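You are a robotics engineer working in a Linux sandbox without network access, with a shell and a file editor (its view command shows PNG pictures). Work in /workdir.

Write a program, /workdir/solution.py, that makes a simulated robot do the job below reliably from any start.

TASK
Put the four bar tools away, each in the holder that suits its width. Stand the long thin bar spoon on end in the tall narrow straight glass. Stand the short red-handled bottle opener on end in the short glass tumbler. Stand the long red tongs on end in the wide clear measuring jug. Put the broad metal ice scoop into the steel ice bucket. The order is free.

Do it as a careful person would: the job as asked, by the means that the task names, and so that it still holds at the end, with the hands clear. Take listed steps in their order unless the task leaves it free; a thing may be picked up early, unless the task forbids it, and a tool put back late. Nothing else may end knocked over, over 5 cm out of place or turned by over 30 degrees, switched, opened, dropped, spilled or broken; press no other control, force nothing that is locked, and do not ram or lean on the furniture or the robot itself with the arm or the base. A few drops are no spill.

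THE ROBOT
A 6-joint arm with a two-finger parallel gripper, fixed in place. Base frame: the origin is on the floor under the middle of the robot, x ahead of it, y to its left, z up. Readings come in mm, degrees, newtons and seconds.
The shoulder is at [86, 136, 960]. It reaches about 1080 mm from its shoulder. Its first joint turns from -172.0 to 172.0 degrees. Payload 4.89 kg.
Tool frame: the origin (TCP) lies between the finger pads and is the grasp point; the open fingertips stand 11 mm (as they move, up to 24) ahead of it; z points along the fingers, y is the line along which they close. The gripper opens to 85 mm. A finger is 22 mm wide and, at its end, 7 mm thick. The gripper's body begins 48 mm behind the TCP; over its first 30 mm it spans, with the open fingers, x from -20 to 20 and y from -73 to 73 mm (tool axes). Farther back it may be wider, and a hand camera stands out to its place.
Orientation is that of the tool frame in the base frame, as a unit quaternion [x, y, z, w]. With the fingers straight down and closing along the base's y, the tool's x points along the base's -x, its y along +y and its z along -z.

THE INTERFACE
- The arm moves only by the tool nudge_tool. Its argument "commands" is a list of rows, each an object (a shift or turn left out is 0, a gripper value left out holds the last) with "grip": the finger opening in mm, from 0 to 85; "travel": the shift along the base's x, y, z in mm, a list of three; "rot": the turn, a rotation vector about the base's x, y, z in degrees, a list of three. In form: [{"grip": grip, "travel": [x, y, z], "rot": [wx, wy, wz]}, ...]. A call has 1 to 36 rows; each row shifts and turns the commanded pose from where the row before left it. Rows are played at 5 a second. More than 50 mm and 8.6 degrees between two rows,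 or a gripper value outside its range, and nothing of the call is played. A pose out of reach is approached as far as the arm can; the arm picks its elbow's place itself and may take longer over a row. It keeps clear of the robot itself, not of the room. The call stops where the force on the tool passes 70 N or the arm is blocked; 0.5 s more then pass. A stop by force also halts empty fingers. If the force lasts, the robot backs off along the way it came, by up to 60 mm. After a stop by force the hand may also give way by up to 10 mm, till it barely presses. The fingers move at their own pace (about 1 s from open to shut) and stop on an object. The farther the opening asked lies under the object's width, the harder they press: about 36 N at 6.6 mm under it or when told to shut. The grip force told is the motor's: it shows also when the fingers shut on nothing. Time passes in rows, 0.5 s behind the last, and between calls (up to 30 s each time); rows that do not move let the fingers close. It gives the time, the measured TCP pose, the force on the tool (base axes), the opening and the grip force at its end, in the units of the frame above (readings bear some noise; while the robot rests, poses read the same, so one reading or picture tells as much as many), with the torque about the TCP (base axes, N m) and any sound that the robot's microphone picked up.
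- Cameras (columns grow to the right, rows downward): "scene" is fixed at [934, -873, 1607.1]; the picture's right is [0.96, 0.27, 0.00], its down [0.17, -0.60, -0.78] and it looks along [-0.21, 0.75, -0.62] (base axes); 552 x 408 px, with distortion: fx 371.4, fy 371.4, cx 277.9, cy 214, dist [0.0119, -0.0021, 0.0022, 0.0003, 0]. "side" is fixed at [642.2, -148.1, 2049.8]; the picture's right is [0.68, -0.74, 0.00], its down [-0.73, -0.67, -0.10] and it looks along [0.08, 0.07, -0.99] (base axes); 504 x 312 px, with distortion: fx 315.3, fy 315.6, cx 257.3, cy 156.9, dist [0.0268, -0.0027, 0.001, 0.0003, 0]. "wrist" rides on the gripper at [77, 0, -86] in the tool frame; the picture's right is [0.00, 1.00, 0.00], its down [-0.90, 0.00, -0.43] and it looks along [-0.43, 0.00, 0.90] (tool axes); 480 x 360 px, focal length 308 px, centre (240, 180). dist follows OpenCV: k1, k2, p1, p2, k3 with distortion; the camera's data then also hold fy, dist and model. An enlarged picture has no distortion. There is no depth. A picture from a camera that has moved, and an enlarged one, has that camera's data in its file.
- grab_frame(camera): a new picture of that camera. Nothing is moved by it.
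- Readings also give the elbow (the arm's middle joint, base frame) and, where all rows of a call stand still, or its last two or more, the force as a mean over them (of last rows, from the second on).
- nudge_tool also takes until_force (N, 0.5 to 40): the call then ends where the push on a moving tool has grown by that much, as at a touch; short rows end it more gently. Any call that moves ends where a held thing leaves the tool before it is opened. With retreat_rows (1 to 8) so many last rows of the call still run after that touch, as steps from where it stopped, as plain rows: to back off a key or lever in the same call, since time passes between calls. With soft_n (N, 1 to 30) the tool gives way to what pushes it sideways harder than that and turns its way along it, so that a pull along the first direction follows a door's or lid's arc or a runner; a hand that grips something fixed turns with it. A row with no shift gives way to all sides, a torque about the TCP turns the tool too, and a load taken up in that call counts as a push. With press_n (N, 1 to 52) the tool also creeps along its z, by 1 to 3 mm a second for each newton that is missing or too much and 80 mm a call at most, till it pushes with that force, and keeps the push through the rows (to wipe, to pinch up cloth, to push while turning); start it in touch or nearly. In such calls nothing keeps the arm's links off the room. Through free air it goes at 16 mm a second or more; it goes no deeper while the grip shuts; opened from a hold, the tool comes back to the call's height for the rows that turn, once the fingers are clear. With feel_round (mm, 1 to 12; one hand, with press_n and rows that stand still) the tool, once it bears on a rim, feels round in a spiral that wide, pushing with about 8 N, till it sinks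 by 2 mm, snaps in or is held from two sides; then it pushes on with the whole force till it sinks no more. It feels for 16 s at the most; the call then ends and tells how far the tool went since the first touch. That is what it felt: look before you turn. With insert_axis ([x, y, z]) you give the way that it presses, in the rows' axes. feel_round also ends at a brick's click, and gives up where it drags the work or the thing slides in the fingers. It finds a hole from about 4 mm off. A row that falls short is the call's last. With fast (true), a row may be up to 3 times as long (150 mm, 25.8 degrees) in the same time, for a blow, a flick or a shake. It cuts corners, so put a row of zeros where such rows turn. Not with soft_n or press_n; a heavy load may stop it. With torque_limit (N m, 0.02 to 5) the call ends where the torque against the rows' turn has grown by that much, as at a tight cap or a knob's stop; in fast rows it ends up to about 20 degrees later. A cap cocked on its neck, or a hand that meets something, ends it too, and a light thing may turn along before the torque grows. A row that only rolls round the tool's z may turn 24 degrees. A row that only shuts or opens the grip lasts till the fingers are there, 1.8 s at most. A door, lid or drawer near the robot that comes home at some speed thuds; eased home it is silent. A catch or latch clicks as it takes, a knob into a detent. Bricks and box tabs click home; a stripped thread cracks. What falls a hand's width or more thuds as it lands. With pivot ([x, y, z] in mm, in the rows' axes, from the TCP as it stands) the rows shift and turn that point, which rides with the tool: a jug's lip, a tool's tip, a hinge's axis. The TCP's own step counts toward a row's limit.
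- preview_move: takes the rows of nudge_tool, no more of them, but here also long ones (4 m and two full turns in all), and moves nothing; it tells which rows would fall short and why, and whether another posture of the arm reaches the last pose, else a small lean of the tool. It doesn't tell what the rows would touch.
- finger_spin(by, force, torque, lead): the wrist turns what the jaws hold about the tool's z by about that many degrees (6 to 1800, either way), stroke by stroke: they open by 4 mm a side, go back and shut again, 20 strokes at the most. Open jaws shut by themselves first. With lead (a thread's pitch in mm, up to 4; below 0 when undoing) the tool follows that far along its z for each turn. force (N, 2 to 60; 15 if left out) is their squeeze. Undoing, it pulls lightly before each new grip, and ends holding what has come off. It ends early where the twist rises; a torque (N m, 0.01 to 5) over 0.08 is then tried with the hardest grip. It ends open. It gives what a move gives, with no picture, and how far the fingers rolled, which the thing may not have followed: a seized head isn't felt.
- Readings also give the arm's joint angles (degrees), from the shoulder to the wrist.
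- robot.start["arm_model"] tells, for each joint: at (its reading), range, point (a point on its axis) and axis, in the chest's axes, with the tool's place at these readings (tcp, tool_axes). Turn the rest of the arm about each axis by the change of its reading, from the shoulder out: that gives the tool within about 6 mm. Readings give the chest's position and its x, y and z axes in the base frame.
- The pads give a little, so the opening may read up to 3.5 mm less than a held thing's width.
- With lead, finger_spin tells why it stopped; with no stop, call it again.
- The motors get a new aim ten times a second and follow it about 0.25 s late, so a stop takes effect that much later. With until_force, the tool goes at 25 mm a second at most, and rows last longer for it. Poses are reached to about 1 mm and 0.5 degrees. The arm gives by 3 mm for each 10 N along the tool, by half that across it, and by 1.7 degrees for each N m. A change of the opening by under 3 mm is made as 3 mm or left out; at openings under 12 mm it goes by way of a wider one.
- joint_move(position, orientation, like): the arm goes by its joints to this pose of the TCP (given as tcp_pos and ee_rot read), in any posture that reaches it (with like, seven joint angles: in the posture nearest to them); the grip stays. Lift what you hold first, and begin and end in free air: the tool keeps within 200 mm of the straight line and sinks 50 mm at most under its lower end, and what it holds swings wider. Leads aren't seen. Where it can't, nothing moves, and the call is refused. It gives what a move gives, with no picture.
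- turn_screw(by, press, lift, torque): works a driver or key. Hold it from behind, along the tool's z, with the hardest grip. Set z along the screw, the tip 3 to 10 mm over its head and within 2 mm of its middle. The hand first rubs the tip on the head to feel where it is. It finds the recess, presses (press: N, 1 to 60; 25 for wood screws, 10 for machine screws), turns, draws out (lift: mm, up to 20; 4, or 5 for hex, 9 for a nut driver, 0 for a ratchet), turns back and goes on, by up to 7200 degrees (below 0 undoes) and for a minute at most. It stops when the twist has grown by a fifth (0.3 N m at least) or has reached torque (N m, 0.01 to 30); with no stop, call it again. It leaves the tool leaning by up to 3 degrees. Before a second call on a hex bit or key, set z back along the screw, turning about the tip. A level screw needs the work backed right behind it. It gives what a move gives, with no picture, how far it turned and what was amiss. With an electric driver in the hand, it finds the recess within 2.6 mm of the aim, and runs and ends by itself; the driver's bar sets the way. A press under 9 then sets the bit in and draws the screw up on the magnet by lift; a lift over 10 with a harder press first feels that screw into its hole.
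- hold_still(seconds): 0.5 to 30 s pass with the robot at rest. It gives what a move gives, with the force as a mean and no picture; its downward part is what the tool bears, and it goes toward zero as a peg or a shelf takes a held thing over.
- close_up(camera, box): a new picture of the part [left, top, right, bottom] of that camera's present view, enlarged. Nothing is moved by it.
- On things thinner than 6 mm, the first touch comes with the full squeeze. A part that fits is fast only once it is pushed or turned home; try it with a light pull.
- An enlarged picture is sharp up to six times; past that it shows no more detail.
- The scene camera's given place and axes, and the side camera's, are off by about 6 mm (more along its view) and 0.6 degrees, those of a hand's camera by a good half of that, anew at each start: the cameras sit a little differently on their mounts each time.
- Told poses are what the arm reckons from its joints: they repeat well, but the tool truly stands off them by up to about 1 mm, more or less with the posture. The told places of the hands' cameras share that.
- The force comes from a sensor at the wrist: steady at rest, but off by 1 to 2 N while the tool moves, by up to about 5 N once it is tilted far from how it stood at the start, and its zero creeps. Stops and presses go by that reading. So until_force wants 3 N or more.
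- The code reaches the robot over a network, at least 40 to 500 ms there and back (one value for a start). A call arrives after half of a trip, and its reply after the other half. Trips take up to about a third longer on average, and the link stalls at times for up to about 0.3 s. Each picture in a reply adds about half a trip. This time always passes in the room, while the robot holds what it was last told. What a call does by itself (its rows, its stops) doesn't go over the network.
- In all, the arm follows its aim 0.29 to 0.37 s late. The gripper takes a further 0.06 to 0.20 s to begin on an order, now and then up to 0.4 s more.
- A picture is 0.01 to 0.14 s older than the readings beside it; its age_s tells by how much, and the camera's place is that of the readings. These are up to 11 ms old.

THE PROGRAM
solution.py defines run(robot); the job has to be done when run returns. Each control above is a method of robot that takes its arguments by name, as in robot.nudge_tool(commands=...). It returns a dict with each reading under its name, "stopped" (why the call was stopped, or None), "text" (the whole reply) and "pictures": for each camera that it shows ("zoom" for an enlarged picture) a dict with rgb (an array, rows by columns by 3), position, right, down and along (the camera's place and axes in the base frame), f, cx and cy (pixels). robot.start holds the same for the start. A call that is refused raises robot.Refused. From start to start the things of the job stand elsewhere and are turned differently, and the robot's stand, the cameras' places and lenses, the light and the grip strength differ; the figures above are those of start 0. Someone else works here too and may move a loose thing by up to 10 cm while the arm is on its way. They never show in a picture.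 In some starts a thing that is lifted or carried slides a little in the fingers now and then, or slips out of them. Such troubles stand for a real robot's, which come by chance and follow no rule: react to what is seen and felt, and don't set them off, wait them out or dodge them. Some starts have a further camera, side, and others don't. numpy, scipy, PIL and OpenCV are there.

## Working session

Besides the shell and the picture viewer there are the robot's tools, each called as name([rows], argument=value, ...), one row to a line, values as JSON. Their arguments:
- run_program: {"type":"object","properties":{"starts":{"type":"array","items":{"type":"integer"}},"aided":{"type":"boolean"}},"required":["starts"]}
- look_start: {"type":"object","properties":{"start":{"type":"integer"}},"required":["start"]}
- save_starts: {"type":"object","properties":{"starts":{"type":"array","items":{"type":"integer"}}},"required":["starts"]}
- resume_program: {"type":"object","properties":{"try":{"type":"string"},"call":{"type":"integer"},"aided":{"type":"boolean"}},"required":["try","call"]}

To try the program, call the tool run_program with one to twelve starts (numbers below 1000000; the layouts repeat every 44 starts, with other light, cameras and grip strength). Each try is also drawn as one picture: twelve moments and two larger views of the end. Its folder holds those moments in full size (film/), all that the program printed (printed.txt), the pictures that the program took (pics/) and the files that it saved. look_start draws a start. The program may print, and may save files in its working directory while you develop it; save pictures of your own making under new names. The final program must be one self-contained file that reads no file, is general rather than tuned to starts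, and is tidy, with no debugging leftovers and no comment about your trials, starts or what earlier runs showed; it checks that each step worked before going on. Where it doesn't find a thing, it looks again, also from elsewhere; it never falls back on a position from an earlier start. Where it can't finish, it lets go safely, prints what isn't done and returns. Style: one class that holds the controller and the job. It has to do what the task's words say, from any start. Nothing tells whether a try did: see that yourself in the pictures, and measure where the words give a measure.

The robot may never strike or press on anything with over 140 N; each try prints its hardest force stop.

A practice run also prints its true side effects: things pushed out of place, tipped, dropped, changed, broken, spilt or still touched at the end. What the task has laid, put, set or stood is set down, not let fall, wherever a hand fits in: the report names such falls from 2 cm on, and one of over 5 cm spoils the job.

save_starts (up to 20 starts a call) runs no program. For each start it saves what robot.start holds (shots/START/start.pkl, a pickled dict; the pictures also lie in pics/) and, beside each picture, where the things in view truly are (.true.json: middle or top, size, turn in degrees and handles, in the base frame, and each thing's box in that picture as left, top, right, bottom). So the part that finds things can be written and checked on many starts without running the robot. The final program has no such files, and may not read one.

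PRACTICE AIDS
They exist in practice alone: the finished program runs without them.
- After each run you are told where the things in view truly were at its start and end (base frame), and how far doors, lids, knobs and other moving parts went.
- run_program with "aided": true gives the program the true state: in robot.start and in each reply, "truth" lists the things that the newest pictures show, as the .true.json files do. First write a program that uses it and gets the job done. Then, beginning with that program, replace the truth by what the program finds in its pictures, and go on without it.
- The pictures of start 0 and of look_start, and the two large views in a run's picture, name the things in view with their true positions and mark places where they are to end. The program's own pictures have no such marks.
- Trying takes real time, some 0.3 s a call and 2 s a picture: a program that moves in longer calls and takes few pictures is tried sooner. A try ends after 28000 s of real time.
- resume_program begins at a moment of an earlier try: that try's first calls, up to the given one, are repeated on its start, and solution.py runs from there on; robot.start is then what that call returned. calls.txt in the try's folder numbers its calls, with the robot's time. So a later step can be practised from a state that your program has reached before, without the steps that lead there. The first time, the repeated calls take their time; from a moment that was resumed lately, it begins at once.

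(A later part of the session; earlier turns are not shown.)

run_program(starts=[169,170,171,172,173,174,175,209])

```text
start 169: the program ran to its end; ended at 452 s after 228 calls; force stops 0; side effects: none; picture: runs/022_start169/film.png
truly, at the start (base frame, mm): bar spoon middle [615.0, -403.0, 854.0], turned 124.0 degrees; tall glass middle [914.0, -211.0, 925.0], turned -72.0 degrees; bottle opener middle [547.0, -188.0, 862.0], turned -45.0 degrees; tumbler middle [992.0, -1.0, 896.0], turned 168.0 degrees; tongs middle [499.0, 80.0, 865.0], turned -66.0 degrees; measuring jug middle [768.0, 15.0, 922.0], turned -31.0 degrees; ice scoop middle [579.0, 385.0, 871.0], turned 98.0 degrees; ice bucket middle [842.0, 394.0, 945.0], turned 49.0 degrees
truly, at the end (base frame, mm): bar spoon middle [940.0, -209.0, 999.0], turned -178.0 degrees; tall glass middle [914.0, -211.0, 925.0], turned -72.0 degrees; bottle opener middle [982.0, -8.0, 920.0], turned 39.0 degrees; tumbler middle [992.0, -1.0, 896.0], turned 169.0 degrees; tongs middle [777.0, 59.0, 987.0], turned -94.0 degrees; measuring jug middle [768.0, 14.0, 922.0], turned -31.0 degrees; ice scoop middle [877.0, 426.0, 961.0], turned 41.0 degrees; ice bucket middle [842.0, 394.0, 945.0], turned 48.0 degrees; ice bucket handle middle [889.0, 351.0, 1017.0], turned to 93.0 degrees (shut 93.0, open -93.0); gantry gin push bar middle [1123.0, 390.0, 1019.0], slid to -0.0 (shut 0.0, open 12.0); gantry whisky push bar middle [1123.0, 235.0, 1019.0], slid to -0.0 (shut 0.0, open 12.0)
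truly, parts that move: ice bucket handle turns from 93 (shut) to -93 (open) degrees: 93 at the start, 93 to 93 on the way, 93 at the end; sugar syrup pump slides from 0 (shut) to 18 (open) mm: -0 at the start, -0 to -0 on the way, -0 at the end; gantry curacao push bar slides from 0 (shut) to 12 (open) mm: -0 at the start, -0 to -0 on the way, -0 at the end; gantry whisky push bar slides from 0 (shut) to 12 (open) mm: -0 at the start, -0 to -0 on the way, -0 at the end; lime cordial pump slides from 0 (shut) to 18 (open) mm: -0 at the start, -0 to -0 on the way, -0 at the end; gantry gin push bar slides from 0 (shut) to 12 (open) mm: -0 at the start, -0 to -0 on the way, -0 at the end
Setback: the bar spoon slipped out of the fingers.

start 170: the program ran to its end; ended at 353 s after 188 calls; force stops 0; side effects: none; picture: runs/022_start170/film.png
truly, at the start (base frame, mm): bar spoon middle [498.0, -393.0, 854.0], turned 71.0 degrees; tall glass middle [743.0, -181.0, 925.0], turned 166.0 degrees; bottle opener middle [535.0, -104.0, 862.0], turned -155.0 degrees; tumbler middle [748.0, -296.0, 896.0], turned -105.0 degrees; tongs middle [586.0, 38.0, 865.0], turned -23.0 degrees; measuring jug middle [858.0, 139.0, 922.0], turned -174.0 degrees; ice scoop middle [553.0, 402.0, 871.0], turned -106.0 degrees; ice bucket middle [919.0, 351.0, 945.0], turned -80.0 degrees
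truly, at the end (base frame, mm): bar spoon middle [754.0, -205.0, 999.0], turned 115.0 degrees; tall glass middle [743.0, -181.0, 925.0], turned 166.0 degrees; bottle opener middle [756.0, -294.0, 923.0], turned -172.0 degrees; tumbler middle [748.0, -296.0, 896.0], turned -105.0 degrees; tongs middle [851.0, 126.0, 990.0], turned 35.0 degrees; measuring jug middle [859.0, 139.0, 922.0], turned -174.0 degrees; ice scoop middle [887.0, 346.0, 950.0], turned -173.0 degrees; ice bucket middle [919.0, 351.0, 945.0], turned -80.0 degrees; ice bucket handle middle [855.0, 341.0, 1017.0], turned to 93.0 degrees (shut 93.0, open -93.0); gantry gin push bar middle [1123.0, 390.0, 1019.0], slid to -0.0 (shut 0.0, open 12.0); gantry whisky push bar middle [1123.0, 235.0, 1019.0], slid to -0.0 (shut 0.0, open 12.0); gantry curacao push bar middle [1124.0, 80.0, 1019.0], slid to -0.0 (shut 0.0, open 12.0)
truly, parts that move: ice bucket handle turns from 93 (shut) to -93 (open) degrees: 93 at the start, 93 to 93 on the way, 93 at the end; bar power switch turns from 0 (shut) to 90 (open) degrees: 90 at the start, 90 to 90 on the way, 90 at the end; lime cordial pump slides from 0 (shut) to 18 (open) mm: -0 at the start, -0 to -0 on the way, -0 at the end; sugar syrup pump slides from 0 (shut) to 18 (open) mm: -0 at the start, -0 to -0 on the way, -0 at the end; gantry gin push bar slides from 0 (shut) to 12 (open) mm: -0 at the start, -0 to -0 on the way, -0 at the end; gantry whisky push bar slides from 0 (shut) to 12 (open) mm: -0 at the start, -0 to -0 on the way, -0 at the end; gantry curacao push bar slides from 0 (shut) to 12 (open) mm: -0 at the start, -0 to -0 on the way, -0 at the end

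start 171: the program ran to its end; ended at 393 s after 222 calls; force stops 0; side effects: none; picture: runs/022_start171/film.png
truly, at the start (base frame, mm): bar spoon middle [655.0, -355.0, 854.0], turned -110.0 degrees; tall glass middle [1021.0, -199.0, 925.0], turned 69.0 degrees; bottle opener middle [528.0, -97.0, 862.0], turned -165.0 degrees; tumbler middle [985.0, -36.0, 896.0], turned 36.0 degrees; tongs middle [626.0, 48.0, 865.0], turned -146.0 degrees; measuring jug middle [1083.0, 109.0, 922.0], turned -5.0 degrees; ice scoop middle [623.0, 385.0, 871.0], turned 113.0 degrees; ice bucket middle [864.0, 387.0, 945.0], turned 45.0 degrees
truly, at the end (base frame, mm): bar spoon middle [997.0, -185.0, 1008.0], turned -29.0 degrees; tall glass middle [1021.0, -199.0, 925.0], turned 69.0 degrees; bottle opener middle [992.0, -41.0, 923.0], turned 138.0 degrees; tumbler middle [985.0, -36.0, 896.0], turned 36.0 degrees; tongs middle [1024.0, 102.0, 985.0], turned -4.0 degrees; measuring jug middle [1082.0, 109.0, 922.0], turned -6.0 degrees; ice scoop middle [845.0, 357.0, 951.0], turned -127.0 degrees; ice bucket middle [863.0, 386.0, 945.0], turned 45.0 degrees; ice bucket handle middle [908.0, 340.0, 1017.0], turned to 93.0 degrees (shut 93.0, open -93.0); gantry gin push bar middle [1173.0, 340.0, 1019.0], slid to -0.0 (shut 0.0, open 12.0); gantry whisky push bar middle [1173.0, 185.0, 1019.0], slid to -0.0 (shut 0.0, open 12.0)
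truly, parts that move: ice bucket handle turns from 93 (shut) to -93 (open) degrees: 93 at the start, 93 to 93 on the way, 93 at the end; bar power switch turns from 0 (shut) to 90 (open) degrees: 90 at the start, 90 to 90 on the way, 90 at the end; gantry curacao push bar slides from 0 (shut) to 12 (open) mm: -0 at the start, -0 to -0 on the way, -0 at the end; sugar syrup pump slides from 0 (shut) to 18 (open) mm: -0 at the start, -0 to -0 on the way, -0 at the end; gantry whisky push bar slides from 0 (shut) to 12 (open) mm: -0 at the start, -0 to -0 on the way, -0 at the end; lime cordial pump slides from 0 (shut) to 18 (open) mm: -0 at the start, -0 to -0 on the way, -0 at the end; gantry gin push bar slides from 0 (shut) to 12 (open) mm: -0 at the start, -0 to -0 on the way, -0 at the end
Setback: the bottle opener is not where it was seen.

start 172: the program ran to its end; ended at 408 s after 203 calls; force stops 0; side effects: none; picture: runs/022_start172/film.png
truly, at the start (base frame, mm): bar spoon middle [631.0, -305.0, 854.0], turned 27.0 degrees; tall glass middle [940.0, -364.0, 925.0], turned -102.0 degrees; bottle opener middle [560.0, -124.0, 862.0], turned -140.0 degrees; tumbler middle [759.0, -114.0, 896.0], turned -121.0 degrees; tongs middle [481.0, 63.0, 865.0], turned -136.0 degrees; measuring jug middle [845.0, 87.0, 922.0], turned -6.0 degrees; ice scoop middle [450.0, 372.0, 871.0], turned -146.0 degrees; ice bucket middle [926.0, 411.0, 945.0], turned 8.0 degrees
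truly, at the end (base frame, mm): bar spoon middle [913.0, -364.0, 999.0], turned -1.0 degrees; tall glass middle [940.0, -364.0, 925.0], turned -102.0 degrees; bottle opener middle [754.0, -121.0, 923.0], turned 71.0 degrees; tumbler middle [759.0, -114.0, 896.0], turned -121.0 degrees; tongs middle [789.0, 100.0, 986.0], turned -31.0 degrees; measuring jug middle [845.0, 88.0, 922.0], turned -6.0 degrees; ice scoop middle [890.0, 404.0, 953.0], turned -175.0 degrees; ice bucket middle [926.0, 411.0, 945.0], turned 8.0 degrees; ice bucket handle middle [934.0, 348.0, 1017.0], turned to 93.0 degrees (shut 93.0, open -93.0); gantry gin push bar middle [1073.0, 390.0, 1019.0], slid to -0.0 (shut 0.0, open 12.0); gantry whisky push bar middle [1073.0, 235.0, 1019.0], slid to -0.0 (shut 0.0, open 12.0); gantry curacao push bar middle [1074.0, 80.0, 1019.0], slid to -0.0 (shut 0.0, open 12.0)
truly, parts that move: ice bucket handle turns from 93 (shut) to -93 (open) degrees: 93 at the start, 93 to 93 on the way, 93 at the end; sugar syrup pump slides from 0 (shut) to 18 (open) mm: -0 at the start, -0 to -0 on the way, -0 at the end; bar power switch turns from 0 (shut) to 90 (open) degrees: 90 at the start, 90 to 90 on the way, 90 at the end; lime cordial pump slides from 0 (shut) to 18 (open) mm: -0 at the start, -0 to -0 on the way, -0 at the end; gantry curacao push bar slides from 0 (shut) to 12 (open) mm: -0 at the start, -0 to -0 on the way, -0 at the end; gantry whisky push bar slides from 0 (shut) to 12 (open) mm: -0 at the start, -0 to -0 on the way, -0 at the end; gantry gin push bar slides from 0 (shut) to 12 (open) mm: -0 at the start, -0 to -0 on the way, -0 at the end

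start 173: the program ran to its end; ended at 355 s after 184 calls; force stops 0; side effects: none; picture: runs/022_start173/film.png
truly, at the start (base frame, mm): bar spoon middle [733.0, -360.0, 854.0], turned -86.0 degrees; tall glass middle [956.0, -428.0, 925.0], turned -152.0 degrees; bottle opener middle [822.0, -337.0, 862.0], turned -103.0 degrees; tumbler middle [1025.0, -255.0, 896.0], turned -88.0 degrees; tongs middle [584.0, -92.0, 865.0], turned -79.0 degrees; measuring jug middle [920.0, -98.0, 922.0], turned -77.0 degrees; ice scoop middle [746.0, 394.0, 871.0], turned -179.0 degrees; ice bucket middle [978.0, 202.0, 945.0], turned -163.0 degrees
truly, at the end (base frame, mm): bar spoon middle [932.0, -416.0, 1000.0], turned -31.0 degrees; tall glass middle [956.0, -428.0, 925.0], turned -152.0 degrees; bottle opener middle [1013.0, -257.0, 920.0], turned 15.0 degrees; tumbler middle [1025.0, -255.0, 896.0], turned -88.0 degrees; tongs middle [875.0, -84.0, 987.0], turned -30.0 degrees; measuring jug middle [920.0, -98.0, 922.0], turned -77.0 degrees; ice scoop middle [945.0, 195.0, 951.0], turned -172.0 degrees; ice bucket middle [977.0, 202.0, 945.0], turned -163.0 degrees; ice bucket handle middle [960.0, 263.0, 1017.0], turned to 93.0 degrees (shut 93.0, open -93.0); gantry whisky push bar middle [1123.0, 185.0, 1019.0], slid to -0.0 (shut 0.0, open 12.0); gantry gin push bar middle [1123.0, 340.0, 1019.0], slid to -0.0 (shut 0.0, open 12.0); gantry curacao push bar middle [1124.0, 30.0, 1019.0], slid to -0.0 (shut 0.0, open 12.0)
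truly, parts that move: ice bucket handle turns from 93 (shut) to -93 (open) degrees: 93 at the start, 93 to 93 on the way, 93 at the end; sugar syrup pump slides from 0 (shut) to 18 (open) mm: -0 at the start, -0 to -0 on the way, -0 at the end; lime cordial pump slides from 0 (shut) to 18 (open) mm: -0 at the start, -0 to -0 on the way, -0 at the end; gantry curacao push bar slides from 0 (shut) to 12 (open) mm: -0 at the start, -0 to -0 on the way, -0 at the end; gantry whisky push bar slides from 0 (shut) to 12 (open) mm: -0 at the start, -0 to -0 on the way, -0 at the end; gantry gin push bar slides from 0 (shut) to 12 (open) mm: -0 at the start, -0 to -0 on the way, -0 at the end

start 174: the program ran to its end; ended at 391 s after 195 calls; force stops 0; side effects: none; picture: runs/022_start174/film.png
truly, at the start (base frame, mm): bar spoon middle [520.0, -296.0, 854.0], turned 94.0 degrees; tall glass middle [717.0, -209.0, 925.0], turned -14.0 degrees; bottle opener middle [513.0, -60.0, 862.0], turned 152.0 degrees; tumbler middle [782.0, -81.0, 896.0], turned 170.0 degrees; tongs middle [657.0, 106.0, 865.0], turned 12.0 degrees; measuring jug middle [969.0, 9.0, 922.0], turned 72.0 degrees; ice scoop middle [629.0, 335.0, 871.0], turned 48.0 degrees; ice bucket middle [998.0, 259.0, 945.0], turned 60.0 degrees
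truly, at the end (base frame, mm): bar spoon middle [738.0, -224.0, 1000.0], turned 147.0 degrees; tall glass middle [717.0, -209.0, 925.0], turned -14.0 degrees; bottle opener middle [788.0, -75.0, 923.0], turned -136.0 degrees; tumbler middle [782.0, -81.0, 896.0], turned 170.0 degrees; tongs middle [929.0, 15.0, 987.0], turned -40.0 degrees; measuring jug middle [969.0, 9.0, 922.0], turned 72.0 degrees; ice scoop middle [969.0, 253.0, 949.0], turned -174.0 degrees; ice bucket middle [997.0, 259.0, 945.0], turned 60.0 degrees; ice bucket handle middle [1052.0, 226.0, 1017.0], turned to 93.0 degrees (shut 93.0, open -93.0); gantry gin push bar middle [1173.0, 290.0, 1019.0], slid to -0.0 (shut 0.0, open 12.0); gantry whisky push bar middle [1173.0, 135.0, 1019.0], slid to -0.0 (shut 0.0, open 12.0); gantry curacao push bar middle [1174.0, -20.0, 1019.0], slid to -0.0 (shut 0.0, open 12.0)
truly, parts that move: gantry curacao push bar slides from 0 (shut) to 12 (open) mm: -0 at the start, -0 to -0 on the way, -0 at the end; ice bucket handle turns from 93 (shut) to -93 (open) degrees: 93 at the start, 93 to 93 on the way, 93 at the end; sugar syrup pump slides from 0 (shut) to 18 (open) mm: -0 at the start, -0 to -0 on the way, -0 at the end; gantry whisky push bar slides from 0 (shut) to 12 (open) mm: -0 at the start, -0 to -0 on the way, -0 at the end; gantry gin push bar slides from 0 (shut) to 12 (open) mm: -0 at the start, -0 to -0 on the way, -0 at the end; bar power switch turns from 0 (shut) to 90 (open) degrees: 90 at the start, 90 to 90 on the way, 90 at the end

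start 175: the program ran to its end; ended at 713 s after 363 calls; force stops 0; side effects: none; picture: runs/022_start175/film.png
truly, at the start (base frame, mm): bar spoon middle [465.0, -388.0, 854.0], turned -21.0 degrees; tall glass middle [947.0, -399.0, 925.0], turned 177.0 degrees; bottle opener middle [663.0, -65.0, 862.0], turned -170.0 degrees; tumbler middle [756.0, -392.0, 896.0], turned -127.0 degrees; tongs middle [562.0, -155.0, 865.0], turned -174.0 degrees; measuring jug middle [867.0, -139.0, 922.0], turned 134.0 degrees; ice scoop middle [467.0, 268.0, 871.0], turned 158.0 degrees; ice bucket middle [900.0, 222.0, 945.0], turned 90.0 degrees
truly, at the end (base frame, mm): bar spoon middle [924.0, -386.0, 999.0], turned -30.0 degrees; tall glass middle [947.0, -399.0, 925.0], turned 177.0 degrees; bottle opener middle [762.0, -398.0, 923.0], turned 128.0 degrees; tumbler middle [756.0, -392.0, 896.0], turned -127.0 degrees; tongs middle [841.0, -172.0, 987.0], turned 3.0 degrees; measuring jug middle [867.0, -139.0, 922.0], turned 134.0 degrees; ice scoop middle [869.0, 213.0, 950.0], turned -173.0 degrees; ice bucket middle [900.0, 222.0, 945.0], turned 90.0 degrees; ice bucket handle middle [963.0, 221.0, 1017.0], turned to 93.0 degrees (shut 93.0, open -93.0); gantry whisky push bar middle [1073.0, 185.0, 1019.0], slid to -0.0 (shut 0.0, open 12.0); gantry gin push bar middle [1073.0, 340.0, 1019.0], slid to -0.0 (shut 0.0, open 12.0); gantry curacao push bar middle [1074.0, 30.0, 1019.0], slid to -0.0 (shut 0.0, open 12.0)
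truly, parts that move: ice bucket handle turns from 93 (shut) to -93 (open) degrees: 93 at the start, 93 to 93 on the way, 93 at the end; gantry curacao push bar slides from 0 (shut) to 12 (open) mm: -0 at the start, -0 to -0 on the way, -0 at the end; sugar syrup pump slides from 0 (shut) to 18 (open) mm: -0 at the start, -0 to -0 on the way, -0 at the end; gantry whisky push bar slides from 0 (shut) to 12 (open) mm: -0 at the start, -0 to -0 on the way, -0 at the end; lime cordial pump slides from 0 (shut) to 18 (open) mm: -0 at the start, -0 to -0 on the way, -0 at the end; gantry gin push bar slides from 0 (shut) to 12 (open) mm: -0 at the start, -0 to -0 on the way, -0 at the end; bar power switch turns from 0 (shut) to 90 (open) degrees: 90 at the start, 90 to 90 on the way, 90 at the end
Setback: the ice scoop slipped out of the fingers.
Setback: the tongs is not where it was seen.
Setback: the tongs slipped out of the fingers.
Setback: the bar spoon slipped out of the fingers.

start 209: the program ran to its end; ended at 450 s after 224 calls; force stops 0; side effects: none; picture: runs/022_start209/film.png
truly, at the start (base frame, mm): bar spoon middle [727.0, -375.0, 854.0], turned 156.0 degrees; tall glass middle [976.0, -318.0, 925.0], turned 86.0 degrees; bottle opener middle [591.0, -128.0, 862.0], turned -40.0 degrees; tumbler middle [744.0, -12.0, 896.0], turned 95.0 degrees; tongs middle [639.0, 84.0, 865.0], turned 0.0 degrees; measuring jug middle [956.0, 107.0, 922.0], turned 18.0 degrees; ice scoop middle [717.0, 289.0, 871.0], turned -83.0 degrees; ice bucket middle [941.0, 355.0, 945.0], turned 96.0 degrees
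truly, at the end (base frame, mm): bar spoon middle [949.0, -321.0, 1000.0], turned 1.0 degrees; tall glass middle [976.0, -318.0, 925.0], turned 86.0 degrees; bottle opener middle [747.0, -20.0, 923.0], turned 129.0 degrees; tumbler middle [744.0, -12.0, 896.0], turned 95.0 degrees; tongs middle [900.0, 110.0, 984.0], turned -27.0 degrees; measuring jug middle [956.0, 108.0, 922.0], turned 18.0 degrees; ice scoop middle [911.0, 346.0, 949.0], turned -172.0 degrees; ice bucket middle [940.0, 355.0, 945.0], turned 96.0 degrees; ice bucket handle middle [1004.0, 360.0, 1017.0], turned to 93.0 degrees (shut 93.0, open -93.0); gantry gin push bar middle [1073.0, 390.0, 1019.0], slid to -0.0 (shut 0.0, open 12.0); gantry whisky push bar middle [1073.0, 235.0, 1019.0], slid to -0.0 (shut 0.0, open 12.0); gantry curacao push bar middle [1074.0, 80.0, 1019.0], slid to -0.0 (shut 0.0, open 12.0)
truly, parts that move: sugar syrup pump slides from 0 (shut) to 18 (open) mm: -0 at the start, -0 to -0 on the way, -0 at the end; ice bucket handle turns from 93 (shut) to -93 (open) degrees: 93 at the start, 93 to 93 on the way, 93 at the end; gantry whisky push bar slides from 0 (shut) to 12 (open) mm: -0 at the start, -0 to -0 on the way, -0 at the end; gantry curacao push bar slides from 0 (shut) to 12 (open) mm: -0 at the start, -0 to -0 on the way, -0 at the end; gantry gin push bar slides from 0 (shut) to 12 (open) mm: -0 at the start, -0 to -0 on the way, -0 at the end; lime cordial pump slides from 0 (shut) to 18 (open) mm: -0 at the start, -0 to -0 on the way, -0 at the end
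Setback: the bottle opener is not where it was seen.
```

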